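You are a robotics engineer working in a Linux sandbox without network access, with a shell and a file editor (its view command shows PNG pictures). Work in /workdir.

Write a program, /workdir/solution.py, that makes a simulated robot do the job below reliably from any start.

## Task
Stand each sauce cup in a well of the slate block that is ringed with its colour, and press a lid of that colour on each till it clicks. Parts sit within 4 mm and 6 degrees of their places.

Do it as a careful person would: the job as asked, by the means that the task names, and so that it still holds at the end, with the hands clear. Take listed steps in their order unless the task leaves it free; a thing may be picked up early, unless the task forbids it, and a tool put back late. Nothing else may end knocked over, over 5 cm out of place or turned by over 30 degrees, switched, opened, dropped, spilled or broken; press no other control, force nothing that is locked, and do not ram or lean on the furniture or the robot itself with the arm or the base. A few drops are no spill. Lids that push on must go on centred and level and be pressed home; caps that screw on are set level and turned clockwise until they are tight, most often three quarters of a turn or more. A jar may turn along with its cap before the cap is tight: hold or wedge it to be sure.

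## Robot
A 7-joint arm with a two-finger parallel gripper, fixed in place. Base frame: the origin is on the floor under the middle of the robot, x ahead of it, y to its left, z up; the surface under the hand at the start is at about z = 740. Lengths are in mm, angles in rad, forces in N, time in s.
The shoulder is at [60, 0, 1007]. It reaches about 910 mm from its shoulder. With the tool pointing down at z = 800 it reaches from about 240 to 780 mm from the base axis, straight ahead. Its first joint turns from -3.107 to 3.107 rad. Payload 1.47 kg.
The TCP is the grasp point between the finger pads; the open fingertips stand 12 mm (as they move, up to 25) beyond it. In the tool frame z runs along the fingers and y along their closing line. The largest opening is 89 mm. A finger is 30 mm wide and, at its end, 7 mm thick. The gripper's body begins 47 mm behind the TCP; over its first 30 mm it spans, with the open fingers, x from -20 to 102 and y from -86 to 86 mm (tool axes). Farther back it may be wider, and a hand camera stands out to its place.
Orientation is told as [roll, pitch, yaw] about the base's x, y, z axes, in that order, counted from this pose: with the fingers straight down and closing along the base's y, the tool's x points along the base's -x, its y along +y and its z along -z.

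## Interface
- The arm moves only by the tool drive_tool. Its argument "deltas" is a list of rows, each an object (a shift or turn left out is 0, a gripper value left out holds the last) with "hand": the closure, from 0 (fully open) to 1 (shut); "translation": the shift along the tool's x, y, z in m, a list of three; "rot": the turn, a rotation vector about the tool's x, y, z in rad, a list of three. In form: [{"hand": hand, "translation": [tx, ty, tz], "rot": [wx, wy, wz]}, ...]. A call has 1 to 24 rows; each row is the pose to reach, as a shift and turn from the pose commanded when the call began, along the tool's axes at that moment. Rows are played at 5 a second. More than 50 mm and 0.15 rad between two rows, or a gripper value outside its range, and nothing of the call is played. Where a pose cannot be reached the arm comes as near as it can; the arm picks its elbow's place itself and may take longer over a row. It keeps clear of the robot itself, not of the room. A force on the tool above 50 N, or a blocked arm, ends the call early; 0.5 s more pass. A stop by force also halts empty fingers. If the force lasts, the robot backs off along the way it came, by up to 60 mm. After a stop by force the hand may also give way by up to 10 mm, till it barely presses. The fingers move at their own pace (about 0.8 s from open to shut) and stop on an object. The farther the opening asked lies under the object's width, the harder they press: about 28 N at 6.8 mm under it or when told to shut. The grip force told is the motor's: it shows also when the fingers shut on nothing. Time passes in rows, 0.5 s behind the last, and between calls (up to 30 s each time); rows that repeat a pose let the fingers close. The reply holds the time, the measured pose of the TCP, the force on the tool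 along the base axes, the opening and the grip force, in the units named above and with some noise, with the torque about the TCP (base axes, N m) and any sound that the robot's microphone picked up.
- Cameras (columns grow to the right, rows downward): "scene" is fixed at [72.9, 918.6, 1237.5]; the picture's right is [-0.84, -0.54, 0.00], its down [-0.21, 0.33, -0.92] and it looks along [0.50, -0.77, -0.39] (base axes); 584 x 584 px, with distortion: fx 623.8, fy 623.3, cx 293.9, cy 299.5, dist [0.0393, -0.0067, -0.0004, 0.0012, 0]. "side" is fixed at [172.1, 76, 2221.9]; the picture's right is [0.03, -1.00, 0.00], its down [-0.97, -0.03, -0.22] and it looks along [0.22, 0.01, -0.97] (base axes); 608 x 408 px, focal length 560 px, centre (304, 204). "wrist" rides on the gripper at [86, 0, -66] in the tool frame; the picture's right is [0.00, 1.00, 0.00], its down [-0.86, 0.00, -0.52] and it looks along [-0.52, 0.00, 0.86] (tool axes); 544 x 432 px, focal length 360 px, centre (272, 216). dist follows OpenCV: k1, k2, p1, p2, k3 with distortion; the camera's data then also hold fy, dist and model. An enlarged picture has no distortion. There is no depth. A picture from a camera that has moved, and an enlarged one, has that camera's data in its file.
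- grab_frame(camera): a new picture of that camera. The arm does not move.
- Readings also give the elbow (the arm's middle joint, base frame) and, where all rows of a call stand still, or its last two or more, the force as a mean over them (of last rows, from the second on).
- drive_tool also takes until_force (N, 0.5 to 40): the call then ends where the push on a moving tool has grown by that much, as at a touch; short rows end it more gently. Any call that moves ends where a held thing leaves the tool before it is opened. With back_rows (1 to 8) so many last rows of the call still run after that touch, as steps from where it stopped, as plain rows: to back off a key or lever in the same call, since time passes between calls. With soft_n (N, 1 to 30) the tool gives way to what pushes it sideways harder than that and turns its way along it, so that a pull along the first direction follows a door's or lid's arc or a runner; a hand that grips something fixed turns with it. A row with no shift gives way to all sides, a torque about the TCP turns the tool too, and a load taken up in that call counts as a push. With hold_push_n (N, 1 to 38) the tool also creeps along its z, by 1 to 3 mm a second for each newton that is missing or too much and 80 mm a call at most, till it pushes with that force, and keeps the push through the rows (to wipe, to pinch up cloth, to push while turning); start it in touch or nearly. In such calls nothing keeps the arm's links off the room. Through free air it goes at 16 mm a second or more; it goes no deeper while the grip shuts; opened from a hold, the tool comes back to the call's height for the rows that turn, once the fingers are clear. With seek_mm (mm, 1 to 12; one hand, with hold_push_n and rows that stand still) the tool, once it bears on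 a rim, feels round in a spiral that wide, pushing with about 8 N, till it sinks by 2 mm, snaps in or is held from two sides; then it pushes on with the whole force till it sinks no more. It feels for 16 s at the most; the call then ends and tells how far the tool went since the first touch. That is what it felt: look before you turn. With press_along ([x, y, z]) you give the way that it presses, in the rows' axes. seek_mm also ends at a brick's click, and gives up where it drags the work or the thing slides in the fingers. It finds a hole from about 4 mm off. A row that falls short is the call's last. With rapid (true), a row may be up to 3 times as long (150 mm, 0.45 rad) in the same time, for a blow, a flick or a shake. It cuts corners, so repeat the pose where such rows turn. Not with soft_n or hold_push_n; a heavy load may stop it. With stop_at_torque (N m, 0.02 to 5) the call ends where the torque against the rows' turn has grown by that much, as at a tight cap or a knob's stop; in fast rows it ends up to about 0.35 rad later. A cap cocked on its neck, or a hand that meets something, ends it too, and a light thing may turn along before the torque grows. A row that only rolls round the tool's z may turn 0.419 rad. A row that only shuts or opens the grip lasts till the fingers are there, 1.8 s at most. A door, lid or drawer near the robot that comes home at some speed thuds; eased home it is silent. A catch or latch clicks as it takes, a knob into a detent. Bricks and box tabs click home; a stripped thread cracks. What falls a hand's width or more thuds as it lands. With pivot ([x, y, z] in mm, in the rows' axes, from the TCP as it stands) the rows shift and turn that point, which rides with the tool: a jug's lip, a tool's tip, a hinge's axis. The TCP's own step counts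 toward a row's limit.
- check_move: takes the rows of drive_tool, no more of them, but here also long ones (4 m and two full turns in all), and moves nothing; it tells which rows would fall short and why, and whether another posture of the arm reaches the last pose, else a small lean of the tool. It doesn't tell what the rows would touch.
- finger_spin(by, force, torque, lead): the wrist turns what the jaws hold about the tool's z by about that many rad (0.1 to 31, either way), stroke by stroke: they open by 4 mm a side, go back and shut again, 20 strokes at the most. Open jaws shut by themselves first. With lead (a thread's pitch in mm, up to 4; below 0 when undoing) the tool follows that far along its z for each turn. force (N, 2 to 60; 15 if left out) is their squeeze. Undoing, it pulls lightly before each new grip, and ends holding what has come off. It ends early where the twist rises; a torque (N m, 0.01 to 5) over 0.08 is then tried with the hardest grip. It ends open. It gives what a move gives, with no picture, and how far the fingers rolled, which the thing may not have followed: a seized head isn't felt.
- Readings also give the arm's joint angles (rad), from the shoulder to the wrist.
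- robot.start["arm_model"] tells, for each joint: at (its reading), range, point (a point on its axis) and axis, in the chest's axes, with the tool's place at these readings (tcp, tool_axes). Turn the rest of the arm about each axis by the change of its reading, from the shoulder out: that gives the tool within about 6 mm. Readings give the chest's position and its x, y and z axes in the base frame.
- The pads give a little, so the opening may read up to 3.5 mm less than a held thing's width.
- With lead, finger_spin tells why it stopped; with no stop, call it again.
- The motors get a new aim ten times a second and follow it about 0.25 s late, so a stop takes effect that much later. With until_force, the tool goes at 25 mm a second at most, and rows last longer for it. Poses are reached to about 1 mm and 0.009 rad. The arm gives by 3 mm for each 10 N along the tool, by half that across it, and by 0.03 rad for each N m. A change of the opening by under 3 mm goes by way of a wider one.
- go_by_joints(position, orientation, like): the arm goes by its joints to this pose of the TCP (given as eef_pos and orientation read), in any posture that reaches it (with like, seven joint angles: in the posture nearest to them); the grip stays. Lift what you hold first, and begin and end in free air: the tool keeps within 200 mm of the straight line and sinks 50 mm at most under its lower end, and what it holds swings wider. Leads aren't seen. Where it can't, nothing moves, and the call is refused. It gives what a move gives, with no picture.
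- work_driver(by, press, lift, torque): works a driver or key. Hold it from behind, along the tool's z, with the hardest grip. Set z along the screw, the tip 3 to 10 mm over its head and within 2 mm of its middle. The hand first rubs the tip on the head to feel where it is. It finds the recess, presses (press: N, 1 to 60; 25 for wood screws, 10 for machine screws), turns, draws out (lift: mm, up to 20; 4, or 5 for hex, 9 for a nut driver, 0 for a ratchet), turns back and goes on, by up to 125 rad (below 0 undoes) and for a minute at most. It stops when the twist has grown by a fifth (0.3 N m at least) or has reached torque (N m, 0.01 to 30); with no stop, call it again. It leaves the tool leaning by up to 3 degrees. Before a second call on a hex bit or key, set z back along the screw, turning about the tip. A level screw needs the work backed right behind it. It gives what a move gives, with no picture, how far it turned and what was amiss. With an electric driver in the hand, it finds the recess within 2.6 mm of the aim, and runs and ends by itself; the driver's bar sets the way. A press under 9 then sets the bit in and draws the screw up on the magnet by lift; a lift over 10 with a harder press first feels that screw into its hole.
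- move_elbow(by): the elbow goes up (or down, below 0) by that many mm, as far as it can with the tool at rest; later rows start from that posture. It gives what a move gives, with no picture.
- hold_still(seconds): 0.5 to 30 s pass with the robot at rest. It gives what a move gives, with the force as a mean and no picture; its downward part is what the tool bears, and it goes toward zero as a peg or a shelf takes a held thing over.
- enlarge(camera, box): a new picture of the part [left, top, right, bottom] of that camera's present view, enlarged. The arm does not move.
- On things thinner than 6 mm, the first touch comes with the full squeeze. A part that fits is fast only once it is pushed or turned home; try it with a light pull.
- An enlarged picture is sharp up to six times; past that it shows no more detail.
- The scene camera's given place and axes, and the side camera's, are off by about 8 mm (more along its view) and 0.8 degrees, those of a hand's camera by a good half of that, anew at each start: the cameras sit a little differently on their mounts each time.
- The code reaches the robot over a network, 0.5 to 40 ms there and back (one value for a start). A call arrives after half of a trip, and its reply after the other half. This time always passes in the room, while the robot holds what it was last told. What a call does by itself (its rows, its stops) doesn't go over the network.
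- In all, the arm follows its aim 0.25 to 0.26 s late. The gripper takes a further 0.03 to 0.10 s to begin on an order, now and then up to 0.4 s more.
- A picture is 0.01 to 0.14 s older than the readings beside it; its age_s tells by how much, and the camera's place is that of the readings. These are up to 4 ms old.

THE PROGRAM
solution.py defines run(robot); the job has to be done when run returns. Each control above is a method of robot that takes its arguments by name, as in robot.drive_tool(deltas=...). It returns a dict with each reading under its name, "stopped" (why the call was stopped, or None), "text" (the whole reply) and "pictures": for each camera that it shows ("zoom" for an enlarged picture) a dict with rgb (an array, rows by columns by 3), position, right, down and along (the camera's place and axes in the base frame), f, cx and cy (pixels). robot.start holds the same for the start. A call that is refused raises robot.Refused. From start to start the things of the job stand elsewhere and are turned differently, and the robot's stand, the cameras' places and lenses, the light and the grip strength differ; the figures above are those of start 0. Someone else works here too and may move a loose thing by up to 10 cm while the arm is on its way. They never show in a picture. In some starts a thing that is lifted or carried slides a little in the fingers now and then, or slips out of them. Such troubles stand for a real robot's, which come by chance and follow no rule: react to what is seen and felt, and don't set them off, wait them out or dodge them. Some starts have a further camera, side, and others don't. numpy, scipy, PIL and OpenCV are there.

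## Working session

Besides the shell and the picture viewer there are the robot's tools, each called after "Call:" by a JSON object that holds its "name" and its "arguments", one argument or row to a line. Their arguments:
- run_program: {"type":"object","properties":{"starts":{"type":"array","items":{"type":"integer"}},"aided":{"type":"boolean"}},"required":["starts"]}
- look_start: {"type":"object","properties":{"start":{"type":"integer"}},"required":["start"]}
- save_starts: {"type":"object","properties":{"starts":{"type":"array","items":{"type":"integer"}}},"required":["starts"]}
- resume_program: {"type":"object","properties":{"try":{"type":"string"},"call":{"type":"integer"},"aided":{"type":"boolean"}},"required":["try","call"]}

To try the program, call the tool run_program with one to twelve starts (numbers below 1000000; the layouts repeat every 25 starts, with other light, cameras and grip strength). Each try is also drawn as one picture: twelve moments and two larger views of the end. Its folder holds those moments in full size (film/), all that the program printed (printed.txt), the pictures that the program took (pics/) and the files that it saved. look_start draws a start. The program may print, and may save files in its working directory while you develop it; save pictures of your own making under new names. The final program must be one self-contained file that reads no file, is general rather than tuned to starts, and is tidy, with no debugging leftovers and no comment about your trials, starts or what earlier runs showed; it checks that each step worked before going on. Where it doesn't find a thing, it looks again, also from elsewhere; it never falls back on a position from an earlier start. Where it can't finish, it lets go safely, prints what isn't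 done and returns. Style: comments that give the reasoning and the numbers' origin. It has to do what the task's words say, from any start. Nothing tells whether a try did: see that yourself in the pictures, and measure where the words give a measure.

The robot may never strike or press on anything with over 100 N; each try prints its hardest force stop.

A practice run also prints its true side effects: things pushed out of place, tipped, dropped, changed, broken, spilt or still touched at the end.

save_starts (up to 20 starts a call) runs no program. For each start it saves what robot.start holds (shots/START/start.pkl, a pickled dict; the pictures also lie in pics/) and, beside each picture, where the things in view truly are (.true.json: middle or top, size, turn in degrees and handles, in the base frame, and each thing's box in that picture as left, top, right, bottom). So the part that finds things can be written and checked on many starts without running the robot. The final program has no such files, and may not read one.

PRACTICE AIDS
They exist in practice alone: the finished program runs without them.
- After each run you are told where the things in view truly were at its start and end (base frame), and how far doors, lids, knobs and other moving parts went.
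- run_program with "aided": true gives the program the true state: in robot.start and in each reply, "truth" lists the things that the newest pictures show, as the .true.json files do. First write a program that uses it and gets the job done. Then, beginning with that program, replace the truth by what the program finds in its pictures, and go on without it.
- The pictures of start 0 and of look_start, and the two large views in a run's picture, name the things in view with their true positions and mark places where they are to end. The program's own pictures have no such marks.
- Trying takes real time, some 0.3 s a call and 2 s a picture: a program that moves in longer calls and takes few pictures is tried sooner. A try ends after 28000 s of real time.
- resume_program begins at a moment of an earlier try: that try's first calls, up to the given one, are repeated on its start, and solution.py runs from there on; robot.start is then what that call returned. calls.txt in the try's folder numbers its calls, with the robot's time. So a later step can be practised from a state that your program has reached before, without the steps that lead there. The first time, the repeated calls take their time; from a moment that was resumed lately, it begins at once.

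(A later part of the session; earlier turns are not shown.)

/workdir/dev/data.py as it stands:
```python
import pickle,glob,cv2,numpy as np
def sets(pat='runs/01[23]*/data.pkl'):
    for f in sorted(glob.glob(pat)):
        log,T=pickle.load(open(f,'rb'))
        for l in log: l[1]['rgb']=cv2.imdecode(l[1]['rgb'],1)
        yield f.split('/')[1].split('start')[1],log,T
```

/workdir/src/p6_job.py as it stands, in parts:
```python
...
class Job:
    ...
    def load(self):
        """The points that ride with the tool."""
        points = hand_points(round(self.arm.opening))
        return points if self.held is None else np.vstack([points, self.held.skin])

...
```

```bash
cd /workdir && grep -n '!!\|STOP\|check:' runs/016_start1/log.txt | cut -c1-260; echo; grep -n '!!\|STOP\|check:' runs/016_start102/log.txt | cut -c1-260; echo; grep -n '!!\|STOP\|check:' runs/016_start12/log.txt | cut -c1-330 | head -14; echo; grep -n '!!\|STOP\|check:' runs/016_start106/log.txt | cut -c1-260; cat dev/lib.py dev/v.py
```

```text
238:[365] !! aim the cream cup does not come to rest over its place

29:[65] !! aim the cream cup cannot be put in place as it is held
49:[94] !! pick the cream cup is not between the fingers

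255:[318] !! pick the fingers cannot get at the red lid
260:[326] !! pick the fingers cannot get at the red lid
265:[334] !! pick the fingers cannot get at the red lid
317:[385] !! pick the fingers cannot get at the red lid
322:[393] !! pick the fingers cannot get at the red lid
327:[401] !! pick the fingers cannot get at the red lid
354:[435] !! pick the fingers cannot get at the red lid
359:[443] !! pick the fingers cannot get at the red lid
364:[451] !! pick the fingers cannot get at the red lid
369:[459] !! pick the fingers cannot get at the red lid
374:[467] !! pick the fingers cannot get at the red lid
379:[475] !! pick the fingers cannot get at the red lid
384:[483] !! pick the fingers cannot get at the red lid
389:[491] !! pick the fingers cannot get at the red lid

1:[1]    check: would fall short: row 13, 14, 15, 16 (row 13: joint 7 at its end (1 is at the shoulder); short by 9.0 mm and 2.862 rad; another posture of the arm reaches the last pose)
15:[2]    check: would fall short: row 8, 9, 10, 11, 12, 13, 14, 15, 16, 17, 18, 19, 20, 21, 22, 23 (row 8: joint 7 at its end (1 is at the shoulder); short by 6.0 mm and 0.052 rad; another posture of the arm reaches the last pose)
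16:[3]    check: would fall short: row 8, 9, 10, 11, 12, 13, 14, 15, 16, 17, 18, 19, 20, 21, 22, 23 (row 8: joint 7 at its end (1 is at the shoulder); short by 6.0 mm and 0.052 rad; another posture of the arm reaches the last pose)
17:[4]    check: would fall short: row 9, 10, 11, 12, 13, 14, 19, 20, 21, 22, 23, 24 (row 9: the arm would meet the robot's body; short by 1.0 mm and 1.728 rad; another posture of the arm reaches the last pose)
18:[5]    check: would fall short: row 7, 8, 9, 10, 11, 15, 16, 17, 18, 19 (row 7: the arm would meet the robot's body; short by 3.0 mm and 1.99 rad; another posture of the arm reaches the last pose)
19:[6]    check: would fall short: row 14, 15 (row 14: joint 7 at its end (1 is at the shoulder); short by 5.0 mm and 2.583 rad; another posture of the arm reaches the last pose)
20:[7]    check: would fall short: row 5, 6, 7, 8, 9, 10, 11, 12, 13 (row 5: joint 7 at its end (1 is at the shoulder); short by 9.0 mm and 0.14 rad; another posture of the arm reaches the last pose)
21:[8]    check: would fall short: row 5, 6, 7, 8, 9, 10, 11, 12, 13 (row 5: joint 7 at its end (1 is at the shoulder); short by 13.0 mm and 0.227 rad; another posture of the arm reaches the last pose)
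22:[9]    check: would fall short: row 7, 8, 9, 10, 11, 15, 16, 17, 18, 19 (row 7: the arm would meet the robot's body; short by 1.0 mm and 1.728 rad; another posture of the arm reaches the last pose)
23:[10]    check: would fall short: row 7, 8, 9, 10, 11, 15, 16, 17, 18, 19 (row 7: the arm would meet the robot's body; short by 2.0 mm and 1.745 rad; another posture of the arm reaches the last pose)
24:[11]    check: would fall short: row 13 (row 13: joint 7 at its end (1 is at the shoulder); short by 4.0 mm and 2.374 rad; another posture of the arm reaches the last pose)
25:[12]    check: would fall short: row 5, 6, 7, 8, 9, 10, 11, 12, 13, 14 (row 5: joint 7 at its end (1 is at the shoulder); short by 3.0 mm and 0.087 rad; another posture of the arm reaches the last pose)
26:[13]    check: would fall short: row 5, 6, 7, 8, 9, 10, 11, 12, 13, 14 (row 5: joint 7 at its end (1 is at the shoulder); short by 3.0 mm and 0.14 rad; another posture of the arm reaches the last pose)
27:[14]    check: would fall short: row 7, 8, 9, 10, 11, 16, 17, 18, 19, 20 (row 7: the arm would meet the robot's body; short by 1.0 mm and 1.99 rad; another posture of the arm reaches the last pose)
28:[15]    check: would fall short: row 7, 8, 9, 10, 11, 15, 16, 17, 18, 19, 20 (row 7: the arm would meet the robot's body; short by 2.0 mm and 1.868 rad; another posture of the arm reaches the last pose)
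import glob,sys,time
sys.path.insert(0,'/workdir/dev')
from data import *
for f in sorted(glob.glob('/workdir/src/p[1-9]*.py')): exec(compile(open(f).read(),f,'exec'))
np.set_printoptions(suppress=True,precision=2,linewidth=200)
I3=Pose(np.zeros(3),np.eye(3))
def tile(v,c,parts=(),R=45,N=220,txt=''):
    c=np.array(c,float); px=v.project(c); r=R*v.focal/v.pose.inner(c)[2]
    M=np.array([[2*r/N,0,px[0]-r],[0,2*r/N,px[1]-r]])
    src=(v.rgb*(0.6+0.4*v.open[...,None])).astype(np.uint8)
    im=cv2.warpAffine(src,M,(N,N),flags=cv2.INTER_CUBIC|cv2.WARP_INVERSE_MAP)
    for p,col in zip(parts,((0,255,0),(0,255,255),(255,0,255))):
        for q in (v.project(p.pose.outer(part_outline(p.kind,True,p.pose,v)[0]))-px+r)*N/2/r:
            if 0<=q[0]<N-1 and 0<=q[1]<N-1: im[int(round(q[1])),int(round(q[0]))]=col
    cv2.putText(im,txt,(2,12),0,.4,(0,255,255))
    return im
def sheet(tiles,n=7,f='dev/m.png'):
    tiles=list(tiles); tiles+=[tiles[0]*0]*(-len(tiles)%n)
    cv2.imwrite(f,np.vstack([np.hstack(tiles[i:i+n]) for i in range(0,len(tiles),n)])[...,::-1])
class Run:
    def __init__(s,name):
        s.dir=glob.glob(f'/workdir/runs/{name}')[0]
        s.V,s.wood,e,b,L=pickle.load(open(s.dir+'/views.pkl','rb'))
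        s.e=Pose(*e); s.block=b and Pose(*b); s.scene=Scene(); s.scene.leaflet=L and Pose(*L); s.scene.block=s.block
    def __getitem__(s,i):
        n,p,t,o=s.V[i]; p=dict(p); p['rgb']=cv2.imdecode(p['rgb'],1)
        v=View(p,Pose(*t),o,s.e,s.wood); s.scene.mask_leaflet(v); v.call=n; return v
"""dev/v.py RUN cols scale n n n : montage of logged views"""
from lib import *
r=Run(sys.argv[1]); k=float(sys.argv[3]); T=[]
for i in sys.argv[4:]:
    v=r[int(i)]; im=cv2.resize((v.rgb*(0.75+0.25*v.open[...,None])).astype(np.uint8),None,fx=k,fy=k,interpolation=cv2.INTER_AREA)
    cv2.putText(im,f'V{i} [{v.call}]',(2,14),0,.5,(0,255,255)); T.append(im)
sheet(T,int(sys.argv[2]))
```

View /workdir/runs/016_start12/film.png

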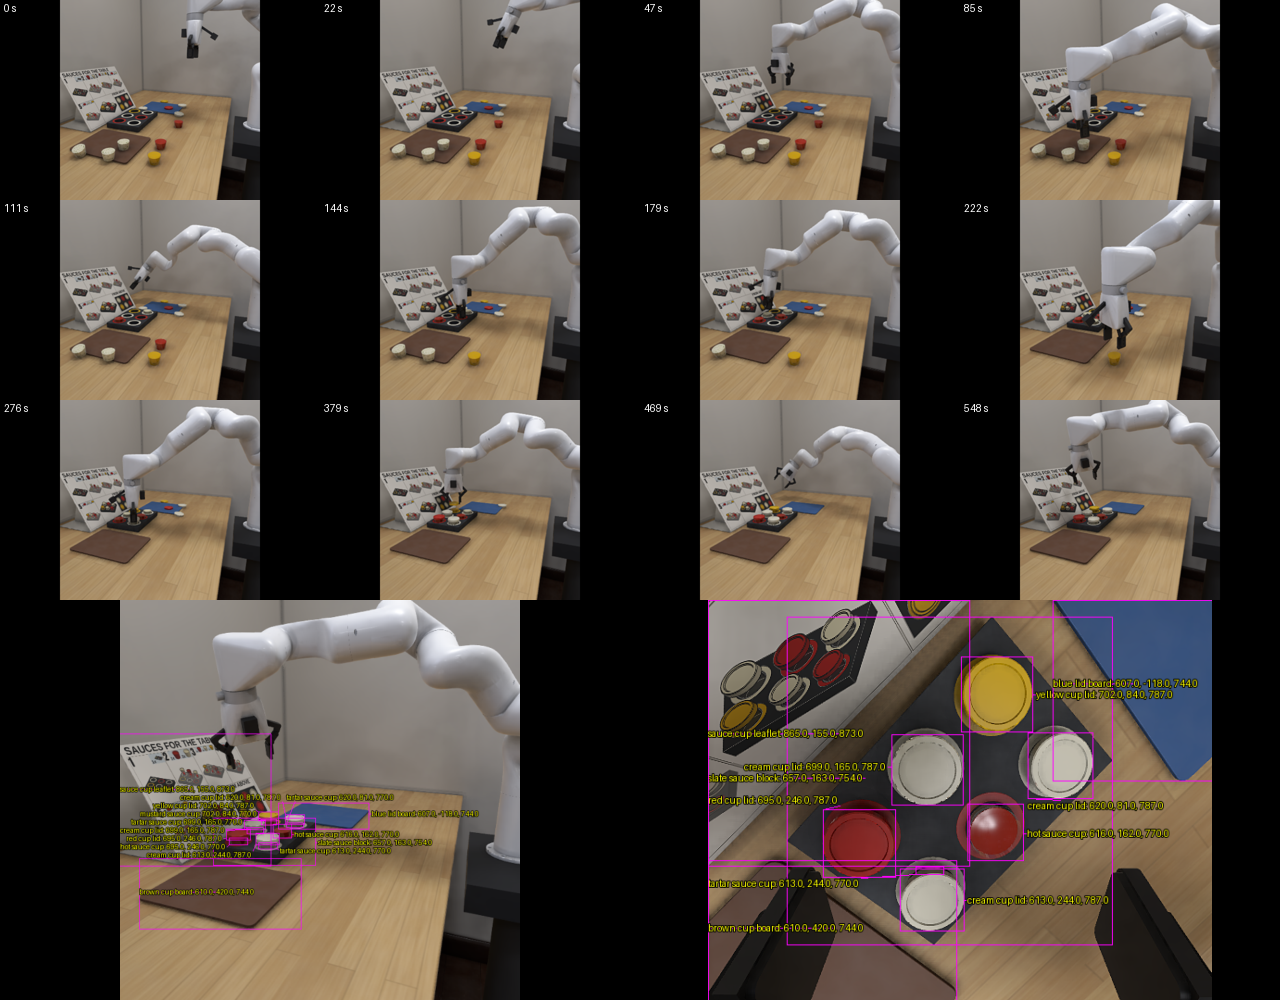

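```bash
cd /workdir && sed -n 248,256p runs/016_start12/log.txt | cut -c1-260; grep get_to_know runs/016_start12/log.txt | cut -c1-300; echo; grep -v 'truth\|check:' runs/016_start106/log.txt | grep 'survey\|get_to_know\|take_stock' | cut -c1-420 | (head -4; echo ...; tail -14); python3 - <<E
import json,pickle
for i in range(25):
    s=pickle.load(open(f'shots/{i}/start.pkl','rb')); print(i,s['eef_pos'],s['orientation'],s['joint angles'],s['chest position'])
E
```

```text
[308]    heard snap
[308]       truth red cup lid (695.0, 246.0, 787.0) 0
[308] feel [[695.8 245.9 799.9] lean1 tw-0.64 sl44, 4.00, 1.20] -> True at [695.5 245.7 805.2] F [ 0.3 -0.2  1.2] ['snap'] op 55.8 0.0s
[310] press_lid [4] -> None  0.1s
[318] take_stock [[V58, V59]] -> None yellow lid [ 648.  -262.   748.5] T7.8; cream lid [ 490.5 -186.1  753.3] T0.2; red lid [ 889.8 -106.6  745.1] T0.4 0.3s
[318] inspect [red lid [ 889.8 -106.4  745. ] T0.6] -> red lid [ 889.8 -106.6  745.1] T0.4  0.5s
[318] to_grip [red lid [ 889.8 -106.6  745.1] T0.4] -> None  0.1s
[318] !! pick the fingers cannot get at the red lid
[318] recover [] -> None  0.0s
[48] get_to_know [] -> None [-0.8  1.1  2.8] blk [656.4 162.6 740. ] ['yellow', 'cream', 'cream', 'red', 'red', 'cream'] leaf [770.4 154.8 740. ] boards [array([ 606.9, -118.3,  740. ]), array([609.5, 418.8, 740. ])] 6.8s

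[35] survey [] -> [V0, V1, V2, V3, V4]  0.3s
[51] take_stock [[V0, V1, V2, V3, V4]] -> None cream lid [ 660.2 -267.   752.7] T0.7; red cup [630.6 206.5 766.6] T3.4; yellow cup [801.7 271.2 760.8] T10.0; red cup [650.8 348.  766.3] T3.8; cream cup [737.8 369.4 766.6] T1.5; cream cup [525.1 200.6 763.3] T19.8; cream cup [514.2 -29.  758. ] T0.5; cream lid [ 734.2 -168.4  750.6] T0.3; yellow lid [ 542.7 -343.4  750.1] T11.5; red lid [ 488.7 -215.4  747.9] T6.7 1.2
[51] get_to_know [] -> None [ 0.2 -1.5 11.2] blk [655.    5.4 739.9] ['cream', 'red', 'red', 'cream', 'cream', 'yellow'] leaf [820.3   4.  739.9] boards [array([ 659.9, -259.5,  739.9]), array([659.6, 270.2, 739.9])] 6.0s
[59] take_stock [[V9, V10]] -> None cream lid [ 660.2 -267.   752.7] T0.7; red cup [630.6 206.5 766.6] T3.4; yellow cup [801.7 271.2 760.8] T10.0; red cup [650.8 348.  766.3] T3.8; cream cup [737.8 369.4 766.6] T1.5; cream cup [525.6 201.6 763.5] T21.8; cream cup [514.4 -29.  758.2] T0.9; cream lid [ 734.2 -168.4  750.6] T0.3; yellow lid [ 542.7 -343.4  750.1] T11.5; red lid [ 488.7 -215.4  747.9] T6.7 0.4s
...
 V110, V111, V112, V113, V114, V115], 0.21] -> None  3.0s
0 [394.2, 155.6, 1050.5] [0.0, -0.002, 0.002] [1.293, -0.513, -0.677, 2.162, -0.319, 1.4, -2.405] [0.0, 0.1, 1006.9]
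1 [355.4, 269.7, 989.5] [0.0, 0.0, 0.0] [0.75, -0.246, -0.01, 2.234, -0.003, 1.154, -2.4] [-0.0, 0.1, 1007.1]
2 [383.6, -134.4, 1061.0] [0.0, 0.0, 0.0] [-0.513, -0.438, 0.096, 2.192, 0.042, 1.386, 2.707] [-0.0, -0.0, 1007.1]
3 [336.9, 121.4, 990.2] [0.0, 0.0, 0.0] [0.974, -0.679, -0.454, 2.503, -0.291, 1.278, -2.445] [0.0, 0.1, 1006.9]
4 [456.1, -80.5, 1049.0] [0.0, 0.0, 0.002] [-1.679, -0.777, 1.054, 2.023, 0.654, 1.571, 2.36] [0.0, -0.0, 1007.2]
5 [333.9, 290.2, 1023.7] [0.0, 0.0, 0.0] [0.782, -0.267, 0.028, 2.154, 0.009, 1.255, -2.335] [0.1, -0.2, 1007.0]
6 [431.3, -315.0, 1031.4] [0.0, 0.0, 0.001] [-0.646, 0.026, -0.059, 1.826, 0.002, 1.29, 2.436] [-0.0, -0.0, 1006.9]
7 [275.3, 249.6, 1027.6] [0.0, 0.0, 0.0] [0.845, -0.51, 0.01, 2.344, 0.005, 1.307, -2.288] [0.1, -0.1, 1007.1]
8 [443.5, 21.1, 1065.6] [0.0, 0.0, 0.0] [1.417, -0.745, -0.955, 2.044, -0.586, 1.585, -2.538] [-0.0, 0.1, 1007.0]
9 [524.3, 18.7, 1003.2] [0.0, 0.0, 0.002] [1.758, -0.735, -1.342, 1.927, -0.717, 1.454, -2.55] [0.1, 0.0, 1007.0]
10 [460.2, 270.8, 989.7] [0.0, 0.0, 0.0] [0.431, 0.031, 0.168, 1.939, -0.007, 1.171, -2.541] [-0.2, 0.1, 1007.0]
11 [451.7, -101.4, 1000.1] [0.0, 0.0, 0.002] [-1.744, -0.829, 1.124, 2.138, 0.731, 1.477, 2.265] [0.1, -0.3, 1006.8]
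12 [380.8, 67.1, 1082.6] [0.0, 0.0, 0.0] [1.141, -0.695, -0.639, 2.164, -0.391, 1.567, -2.517] [-0.0, 0.0, 1006.9]
13 [452.1, -99.7, 1005.3] [0.0, 0.0, 0.002] [-1.74, -0.827, 1.115, 2.126, 0.726, 1.489, 2.272] [-0.1, -0.3, 1006.9]
14 [429.6, 262.2, 1011.8] [0.0, 0.0, 0.0] [0.611, -0.08, 0.005, 2.002, 0.0, 1.22, -2.525] [0.2, 0.1, 1007.0]
15 [450.5, -107.1, 985.8] [0.0, 0.0, 0.002] [-1.787, -0.88, 1.148, 2.164, 0.784, 1.475, 2.217] [-0.0, -0.0, 1007.2]
16 [387.1, 90.9, 1081.5] [0.0, 0.0, 0.0] [1.227, -0.66, -0.67, 2.14, -0.391, 1.55, -2.466] [0.1, 0.1, 1006.8]
17 [473.5, 18.4, 1040.2] [0.0, 0.0, 0.0] [1.501, -0.698, -1.093, 2.023, -0.609, 1.503, -2.571] [0.1, 0.1, 1007.1]
18 [328.3, 286.5, 1000.7] [0.0, 0.0, 0.002] [0.792, -0.278, 0.023, 2.231, 0.007, 1.189, -2.33] [-0.1, 0.0, 1006.9]
19 [365.3, -275.9, 1002.1] [0.0, 0.0, 0.002] [-0.768, -0.216, 0.03, 2.168, 0.007, 1.19, 2.4] [-0.0, 0.0, 1006.9]
20 [314.7, -290.2, 1076.3] [0.0, 0.0, 0.0] [-0.846, -0.314, -0.003, 2.046, -0.002, 1.408, 2.292] [0.0, 0.2, 1007.0]
21 [443.7, 178.6, 1055.6] [0.0, 0.0, 0.0] [1.471, -0.328, -0.89, 1.983, -0.258, 1.377, -2.484] [-0.2, -0.1, 1007.1]
22 [461.2, -39.1, 987.2] [0.0, 0.0, 0.002] [1.414, 1.077, -2.018, 2.143, 0.92, 1.634, 2.274] [-0.0, -0.2, 1007.1]
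23 [359.8, -290.9, 1086.5] [0.0, 0.0, 0.0] [-0.571, -0.208, -0.176, 1.916, -0.037, 1.431, 2.403] [-0.0, 0.0, 1007.0]
24 [409.2, -233.7, 1066.2] [0.0, 0.0, 0.001] [-0.71, -0.202, 0.108, 1.97, 0.023, 1.372, 2.532] [0.0, 0.0, 1006.8]
```

```bash
cd /workdir && sed -n 200,262p runs/016_start1/log.txt | grep -v truth | cut -c1-230; echo; sed -n 17,56p runs/016_start102/log.txt | cut -c1-200
```

```text
[329] survey [] -> [V61, V62, V63, V64, V65, V66, V67, V68, V69, V70]  0.3s
[329] track_block [[V61, V62, V63, V64, V65, V66, V67, V68, V69, V70]] -> True [591.9 -24.7 740.8] 0.1s
[329] seek_block [] -> None  0.4s
[333]    fit [V71] 1 cream cup [633.1  56.7 834.7] T1.0 d [-0.2  0.2  0.2] 0.79
[333] measure_held [V71] -> None held [-11.4  -0.3  17.2] ax [ 50.8   1.3 -26.5] op 47.8 0.0s
[333] track_block [[V71], [cream cup [633.1  56.7 834.7] T1.0]] -> False [591.9 -24.7 740.8] 1.0s
[365] survey [] -> [V72, V73, V74, V75, V76, V77, V78, V79]  0.2s
[365] track_block [[V72, V73, V74, V75, V76, V77, V78, V79]] -> True [591.9 -24.8 740.8] 0.1s
[365] seek_block [] -> None  0.3s
[365] !! aim the cream cup does not come to rest over its place
[368] feel [[362.8 240.4 798.3] lean62 tw-0.04 sl450, 4.00, 4] -> False at [366.4 241.9 798.2] F [0.6 0.  0. ] [] op 47.8 0.0s
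[369] feel [[362.8 240.4 778.3] lean62 tw-0.04 sl443, 4.00, 1.20] -> True at [364.9 240.8 788.9] F [-0.8  0.8  1.6] [] op 47.8 0.0s
[371] set_down [] -> None  0.0s
[371] recover [] -> None  0.0s
[379] take_stock [[V80, V81]] -> None red lid [ 491.6 -425.3  747.8] T4.7; red lid [ 644.5 -414.   749.3] T7.9; yellow lid [ 569.6 -305.   751.3] T6.6; cream lid [ 697.7 -319.9  754.8] T0.5; cream lid [ 697.  -227.   754.5] T1.5; 
[379] inspect [cream cup [373.1 246.5 759.4] T0.1] -> cream cup [373.  246.1 759.5] T2.3  0.4s
[380] to_grip [cream cup [373.  246.1 759.5] T2.3] -> Hold([373.5 247.2 788.4] lean2 tw-0.04 sl315 op65.0 way1)  0.1s
[383] feel [[373.3 247.4 800.4] lean2 tw-0.04 sl314, 4.00, 5] -> False at [375.1 246.9 799. ] F [0.  0.6 0.1] [] op 64.7 0.0s
[384] feel [[373.5 247.2 788.4] lean2 tw-0.04 sl315, 4.00, 3] -> False at [371.5 245.3 789.1] F [-0.3  0.3 -0.2] [] op 64.7 0.0s
[386]    fit [V82] 1 cream cup [373.1 246.4 758.5] T1.2 d [ 0.1  0.1 -1. ] 0.75
[388] pick [cream cup [373.  246.1 759.5] T2.3] -> None held [ 2.8 -0.1 19.5] ax [ -1.1   0.9 -57.3] op 47.6 0.1s
[392]    fit [V83] 1 cream cup [629.2  61.9 826.5] T0.4 d [-0.4 -0.2  0. ] 0.68
[392]    fit [V83] 28 cream cup [629.1  61.9 826.4] T0.8 d [-0.4 -0.3 -0. ] 0.69
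[392] measure_held [V83] -> None held [ 2.3 -0.2 19.5] ax [ -0.5   1.  -57.3] op 47.6 0.5s
[392] track_block [[V83], [cream cup [629.2  61.9 826.5] T0.4]] -> True [591.9 -24.9 740.8] 0.0s
[392] aim [4] -> Hold([628.8  57.  801.7] lean1 tw0.52 sl152 op59.0 way1)  0.6s

[32] survey [] -> [V0, V1, V2, V3, V4, V5, V6, V7]  0.2s
[48] take_stock [[V0, V1, V2, V3, V4, V5, V6, V7]] -> None yellow cup [799.9 444.3 760. ] T7.3; red cup [587.3 469.2 759.1] T4.3; cream lid [ 627.3 -208.1  753. ] T0.1; red lid [ 746.7 -373.4  748.8] 
[48] get_to_know [] -> None [ 0.4 -2.1  5.1] blk [604.5  55.7 739.8] ['cream', 'red', 'red', 'cream', 'cream', 'yellow'] leaf [770.2  56.  739.8] boards [array([ 609.4, -209.4,  739.8]), array([615.6,
[56]    weak cream cup [630.6 136.8 763.1] T9.2 0.54
[56] take_stock [[V12, V13]] -> None yellow cup [799.9 444.3 760. ] T7.3; red cup [587.3 469.2 759.1] T4.3; cream lid [ 627.3 -208.1  753. ] T0.1; red lid [ 746.7 -373.4  748.8] T8.8; red lid [ 424.7 
[56] inspect [cream cup [457.5  23.2 758.4] T2.1] -> cream cup [458.5  23.  758. ] T0.5  1.4s
[57] to_grip [cream cup [458.5  23.  758. ] T0.5] -> Hold([458.7  23.  786.8] lean0 tw-0.06 sl322 op65.0 way1)  0.1s
[60] feel [[458.7  23.  798.8] lean0 tw-0.06 sl321, 4.00, 5] -> False at [457.7  22.7 798.4] F [0.3 0.5 0.1] [] op 64.9 0.0s
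[61] feel [[458.7  23.  786.8] lean0 tw-0.06 sl322, 4.00, 3] -> False at [458.9  23.7 786.1] F [ 0.3 -0.1  0.3] [] op 64.9 0.0s
[63]    fit [V14] 1 cream cup [458.6  23.  758.2] T0.9 d [ 0.2 -0.   0.2] 0.82
[65]       truth tartar sauce cup (458.0, 22.0, 826.0) 0
[65] pick [cream cup [458.5  23.  758. ] T0.5] -> None held [ 0.1  0.  16.5] ax [  0.4  -0.2 -57.3] op 47.8 0.1s
[65] !! aim the cream cup cannot be put in place as it is held
[67]       truth tartar sauce cup (357.0, 354.0, 828.0) 1
[68]       truth tartar sauce cup (357.0, 353.0, 767.0) 1
[68] feel [[356.9 353.7 795.7] lean0 tw-0.87 sl263, 4.00, 4] -> False at [356.7 352.7 795.2] F [ 0.8  0.3 -0.2] [] op 47.8 0.0s
[69]       truth tartar sauce cup (357.0, 354.0, 758.0) 1
[69] feel [[356.9 353.7 775.7] lean0 tw-0.87 sl265, 4.00, 1.20] -> True at [357.1 353.5 786.5] F [-0.1 -0.2  0.4] [] op 47.8 0.0s
[70]       truth tartar sauce cup (357.0, 354.0, 758.0) 0
[71] set_down [] -> None  0.0s
[71] recover [] -> None  0.0s
[79]    weak cream cup [637.7 139.4 766. ] T20.2 0.37
[79] take_stock [[V15, V16]] -> None yellow cup [799.9 444.3 760. ] T7.3; red cup [587.3 469.2 759.1] T4.3; cream lid [ 627.3 -208.1  753. ] T0.1; red lid [ 746.7 -373.4  748.8] T8.8; red lid [ 421.1 
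[79] inspect [cream cup [630.6 136.8 763.1] T9.2] -> None  0.8s
[87] take_stock [[V17, V18]] -> None yellow cup [799.9 444.3 760. ] T7.3; red cup [587.3 469.2 759.1] T4.3; cream lid [ 627.3 -208.1  753. ] T0.1; red lid [ 746.7 -373.4  748.8] T8.8; red lid [ 421.1 
[87] inspect [cream cup [560.6 330.8 766.2] T2.6] -> cream cup [560.6 330.2 766.3] T0.7  0.5s
[88] to_grip [cream cup [560.6 330.2 766.3] T0.7] -> Hold([560.7 330.6 795.2] lean1 tw-0.06 sl121 op65.0 way1)  0.1s
[89]       truth tartar sauce cup (642.0, 321.0, 766.0) 0
[90]       truth tartar sauce cup (654.0, 320.0, 766.0) 0
[91] feel [[560.7 330.6 807.2] lean1 tw-0.06 sl120, 4.00, 5] -> False at [560.  330.6 808.7] F [-0.5  0.8  0.2] [] op 64.6 0.0s
[92] feel [[560.7 330.6 795.2] lean1 tw-0.06 sl121, 4.00, 3] -> False at [561.9 329.7 794.2] F [-0.4  1.2 -0.4] [] op 64.6 0.0s
[94]    fit [V19] 1 cream cup [559.7 330.5 766.4] T0.7 d [-0.9  0.3  0. ] 0.09
[94] !! pick the cream cup is not between the fingers
[95] recover [] -> None  0.0s
[103] take_stock [[V20, V21]] -> None yellow cup [799.9 444.3 760. ] T7.3; red cup [587.7 469.4 758.1] T1.1; cream lid [ 627.3 -208.1  753. ] T0.1; red lid [ 746.7 -373.4  748.8] T8.8; red lid [ 421.1
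[103] inspect [red cup [587.3 469.2 759.1] T4.3] -> red cup [587.7 469.4 758.1] T1.1  0.4s
[104] to_grip [red cup [587.7 469.4 758.1] T1.1] -> Hold([587.1 468.1 788.9] lean7 tw0.06 sl50 op65.0 way1)  0.1s
[107] feel [[587.2 468.  800.9] lean7 tw0.06 sl49, 4.00, 5] -> False at [587.8 468.2 800.9] F [ 0.  -0.9  1.3] [] op 64.6 0.0s
[108] feel [[587.1 468.1 788.9] lean7 tw0.06 sl50, 4.00, 3] -> False at [587.6 468.7 788.1] F [ 0.3 -0.4  0.3] [] op 64.6 0.0s
[110]    fit [V22] 1 red cup [587.7 469.1 758. ] T1.0 d [-0.3 -0.4 -0.2] 0.86
```

```bash
cd /workdir && head -5 runs/016_start106/calls.txt | cut -c1-400; ls runs/016_start106 runs/016_start106/pics | head -20; python3 dev/v.py '016_start12' 2 1 58 59 && cp dev/m.png dev/m1.png; python3 dev/v.py '016_start102' 2 1 12 13 && cp dev/m.png dev/m2.png; python3 - <<E
import cv2,numpy as np
cv2.imwrite('dev/m.png',np.vstack([cv2.imread('dev/m1.png'),cv2.imread('dev/m2.png')]))
E
```

```text
1 0.1 s check_move
2 0.1 s check_move
3 0.1 s check_move
4 0.2 s check_move
5 0.2 s check_move
runs/016_start106:
calls.txt
film
film.png
log.txt
pics
printed.txt
solution.py
views.pkl

runs/016_start106/pics:
000_scene.json
000_scene.png
000_side.json
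000_side.png
000_wrist.json
000_wrist.png
020_wrist.json
020_wrist.png
024_wrist.json
```

View /workdir/dev/m.png

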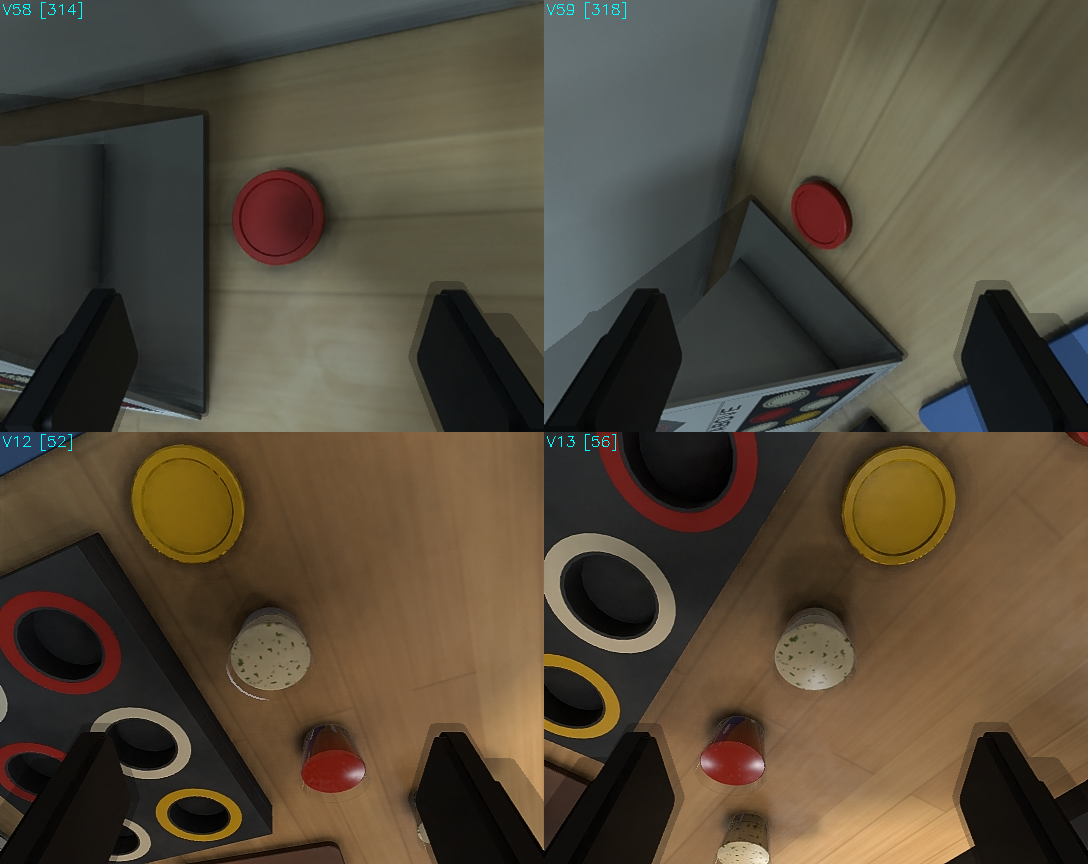

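View /workdir/runs/016_start106/film.png

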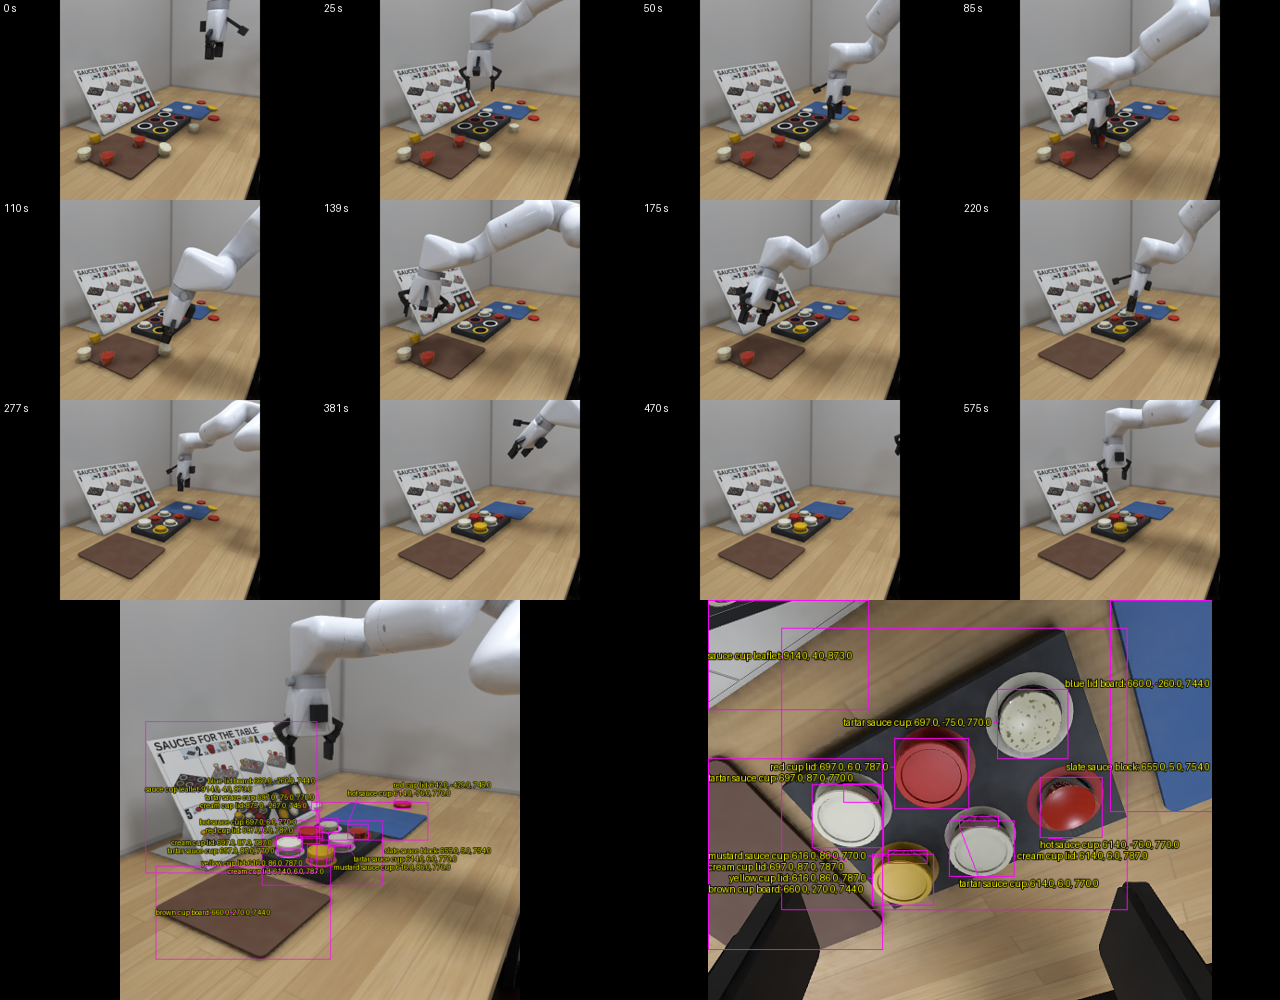

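Call:
{"name": "save_starts", "arguments": {
  "starts": [100,101,102,103,104,105,106,107,108,109,110,111,112,113,114,115,116,117,118,119]
}}

```text
shots/100: start.pkl, pics/000_scene.true.json, pics/000_wrist.true.json, pics/000_side.true.json
shots/101: start.pkl, pics/000_scene.true.json, pics/000_wrist.true.json, pics/000_side.true.json
shots/102: start.pkl, pics/000_scene.true.json, pics/000_wrist.true.json, pics/000_side.true.json
shots/103: start.pkl, pics/000_scene.true.json, pics/000_wrist.true.json, pics/000_side.true.json
shots/104: start.pkl, pics/000_scene.true.json, pics/000_wrist.true.json, pics/000_side.true.json
shots/105: start.pkl, pics/000_scene.true.json, pics/000_wrist.true.json, pics/000_side.true.json
shots/106: start.pkl, pics/000_scene.true.json, pics/000_wrist.true.json, pics/000_side.true.json
shots/107: start.pkl, pics/000_scene.true.json, pics/000_wrist.true.json, pics/000_side.true.json
shots/108: start.pkl, pics/000_scene.true.json, pics/000_wrist.true.json, pics/000_side.true.json
shots/109: start.pkl, pics/000_scene.true.json, pics/000_wrist.true.json, pics/000_side.true.json
shots/110: start.pkl, pics/000_scene.true.json, pics/000_wrist.true.json, pics/000_side.true.json
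shots/111: start.pkl, pics/000_scene.true.json, pics/000_wrist.true.json, pics/000_side.true.json
shots/112: start.pkl, pics/000_scene.true.json, pics/000_wrist.true.json, pics/000_side.true.json
shots/113: start.pkl, pics/000_scene.true.json, pics/000_wrist.true.json, pics/000_side.true.json
shots/114: start.pkl, pics/000_scene.true.json, pics/000_wrist.true.json, pics/000_side.true.json
shots/115: start.pkl, pics/000_scene.true.json, pics/000_wrist.true.json, pics/000_side.true.json
shots/116: start.pkl, pics/000_scene.true.json, pics/000_wrist.true.json, pics/000_side.true.json
shots/117: start.pkl, pics/000_scene.true.json, pics/000_wrist.true.json, pics/000_side.true.json
shots/118: start.pkl, pics/000_scene.true.json, pics/000_wrist.true.json, pics/000_side.true.json
shots/119: start.pkl, pics/000_scene.true.json, pics/000_wrist.true.json, pics/000_side.true.json
```

```bash
cd /workdir && python3 - <<E
import json,pickle
for i in range(100,120):
    s=pickle.load(open(f'shots/{i}/start.pkl','rb')); print(i,s['eef_pos'],s['orientation'],s['joint angles'],s['elbow'])
print(s['arm_model'])
E
```

```text
100 [431.0, 315.1, 997.7] [0.0, 0.0, 0.0] [0.627, 0.038, 0.079, 1.908, -0.003, 1.196, -2.436] [108.7, 41.1, 1299.6]
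101 [452.9, -282.8, 1028.0] [0.0, -0.002, 0.002] [-0.581, 0.017, -0.045, 1.845, 0.002, 1.278, 2.515] [103.8, -32.2, 1296.5]
102 [451.5, -101.9, 1006.2] [0.0, 0.0, 0.002] [-1.745, -0.826, 1.114, 2.124, 0.724, 1.491, 2.267] [142.4, 190.2, 1226.0]
103 [435.5, -157.3, 1036.9] [0.0, 0.0, 0.002] [-1.845, -0.733, 1.073, 2.051, 0.63, 1.511, 2.192] [152.1, 159.6, 1238.9]
104 [416.1, 62.7, 1079.5] [0.0, 0.0, 0.0] [1.457, -0.77, -0.86, 2.068, -0.557, 1.627, -2.414] [78.7, -180.2, 1240.6]
105 [452.9, 96.5, 1043.5] [0.0, 0.0, 0.0] [1.646, -0.7, -1.049, 2.046, -0.593, 1.506, -2.377] [118.2, -165.8, 1246.5]
106 [445.5, -21.3, 1073.2] [0.0, 0.0, 0.0] [1.356, -0.771, -0.963, 2.011, -0.611, 1.625, -2.625] [63.7, -188.2, 1237.6]
107 [365.1, 148.2, 1059.8] [0.0, 0.0, 0.0] [1.028, -0.539, -0.442, 2.22, -0.223, 1.421, -2.464] [22.1, -104.9, 1283.5]
108 [381.3, 89.3, 1075.3] [0.0, 0.0, 0.0] [1.148, -0.651, -0.621, 2.176, -0.361, 1.524, -2.494] [29.7, -143.1, 1266.5]
109 [389.3, -42.6, 1092.5] [0.0, 0.0, 0.002] [-1.436, -0.888, 0.782, 2.094, 0.588, 1.731, 2.372] [68.9, 207.2, 1220.7]
110 [374.4, 115.3, 1065.1] [0.0, 0.0, 0.0] [1.183, -0.634, -0.606, 2.206, -0.344, 1.485, -2.436] [33.6, -141.2, 1271.0]
111 [432.3, -313.9, 1017.8] [0.0, 0.0, 0.002] [-0.635, 0.03, -0.066, 1.861, 0.002, 1.251, 2.438] [106.9, -40.8, 1298.4]
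112 [266.6, 320.2, 1033.7] [0.0, 0.0, 0.0] [0.969, -0.332, 0.024, 2.183, 0.007, 1.29, -2.152] [32.4, -38.2, 1301.7]
113 [391.6, -10.8, 1086.0] [0.0, 0.0, 0.002] [0.935, -0.691, -0.66, 2.143, -0.401, 1.578, -2.749] [-4.1, -142.6, 1258.5]
114 [439.2, -303.6, 1010.4] [0.0, 0.0, 0.002] [-0.611, 0.03, -0.066, 1.881, 0.003, 1.23, 2.463] [109.4, -39.4, 1299.9]
115 [408.2, 344.3, 1058.5] [0.0, 0.0, 0.0] [0.752, 0.035, 0.028, 1.738, -0.002, 1.368, -2.361] [101.3, 44.6, 1298.5]
116 [360.9, 347.6, 987.3] [0.0, 0.0, 0.0] [0.829, -0.045, 0.026, 2.033, 0.002, 1.154, -2.286] [86.2, 33.0, 1300.9]
117 [447.0, 120.1, 1026.6] [0.0, 0.0, 0.0] [1.686, -0.681, -1.066, 2.089, -0.59, 1.45, -2.328] [123.3, -156.0, 1249.7]
118 [460.0, -53.1, 1022.1] [0.0, 0.0, 0.002] [-1.644, -0.848, 1.087, 2.087, 0.728, 1.548, 2.377] [120.6, 198.5, 1219.5]
119 [296.2, -331.1, 1008.6] [0.0, 0.0, 0.0] [-0.939, -0.236, -0.01, 2.168, -0.003, 1.21, 2.192] [49.5, 13.9, 1302.0]
{'at': [-0.93846, -0.23492, -0.01134, 2.16735, -0.00279, 1.20916, 2.19301], 'range': [[-3.05433, 3.05433], [-2.02458, 2.05949], [-3.05433, 3.05433], [-0.05236, 3.15905], [-3.05433, 3.05433], [-1.65806, 3.10669], [-3.05433, 3.05433]], 'point': [[60.0, 0.0, 0.0], [60.0, 0.0, 0.0], [19.7, 55.0, 285.0], [49.4, 13.5, 297.2], [251.9, -269.2, 248.5], [251.9, -269.2, 248.5], [296.2, -331.0, 151.5]], 'axis': [[0.0, 0.0, 1.0], [0.8067, 0.591, 0.0], [-0.1376, 0.1878, 0.9725], [0.8131, 0.5821, 0.0026], [0.5452, -0.76, -0.3538], [0.8126, 0.5829, 0.0], [0.0, 0.0, -1.0]], 'slides': [False, False, False, False, False, False, False], 'tcp': [296.2, -331.0, 1.7], 'tool_axes': [[-1.0, -0.0001, 0.0], [-0.0001, 1.0, 0.0], [0.0, 0.0, -1.0]]}
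```

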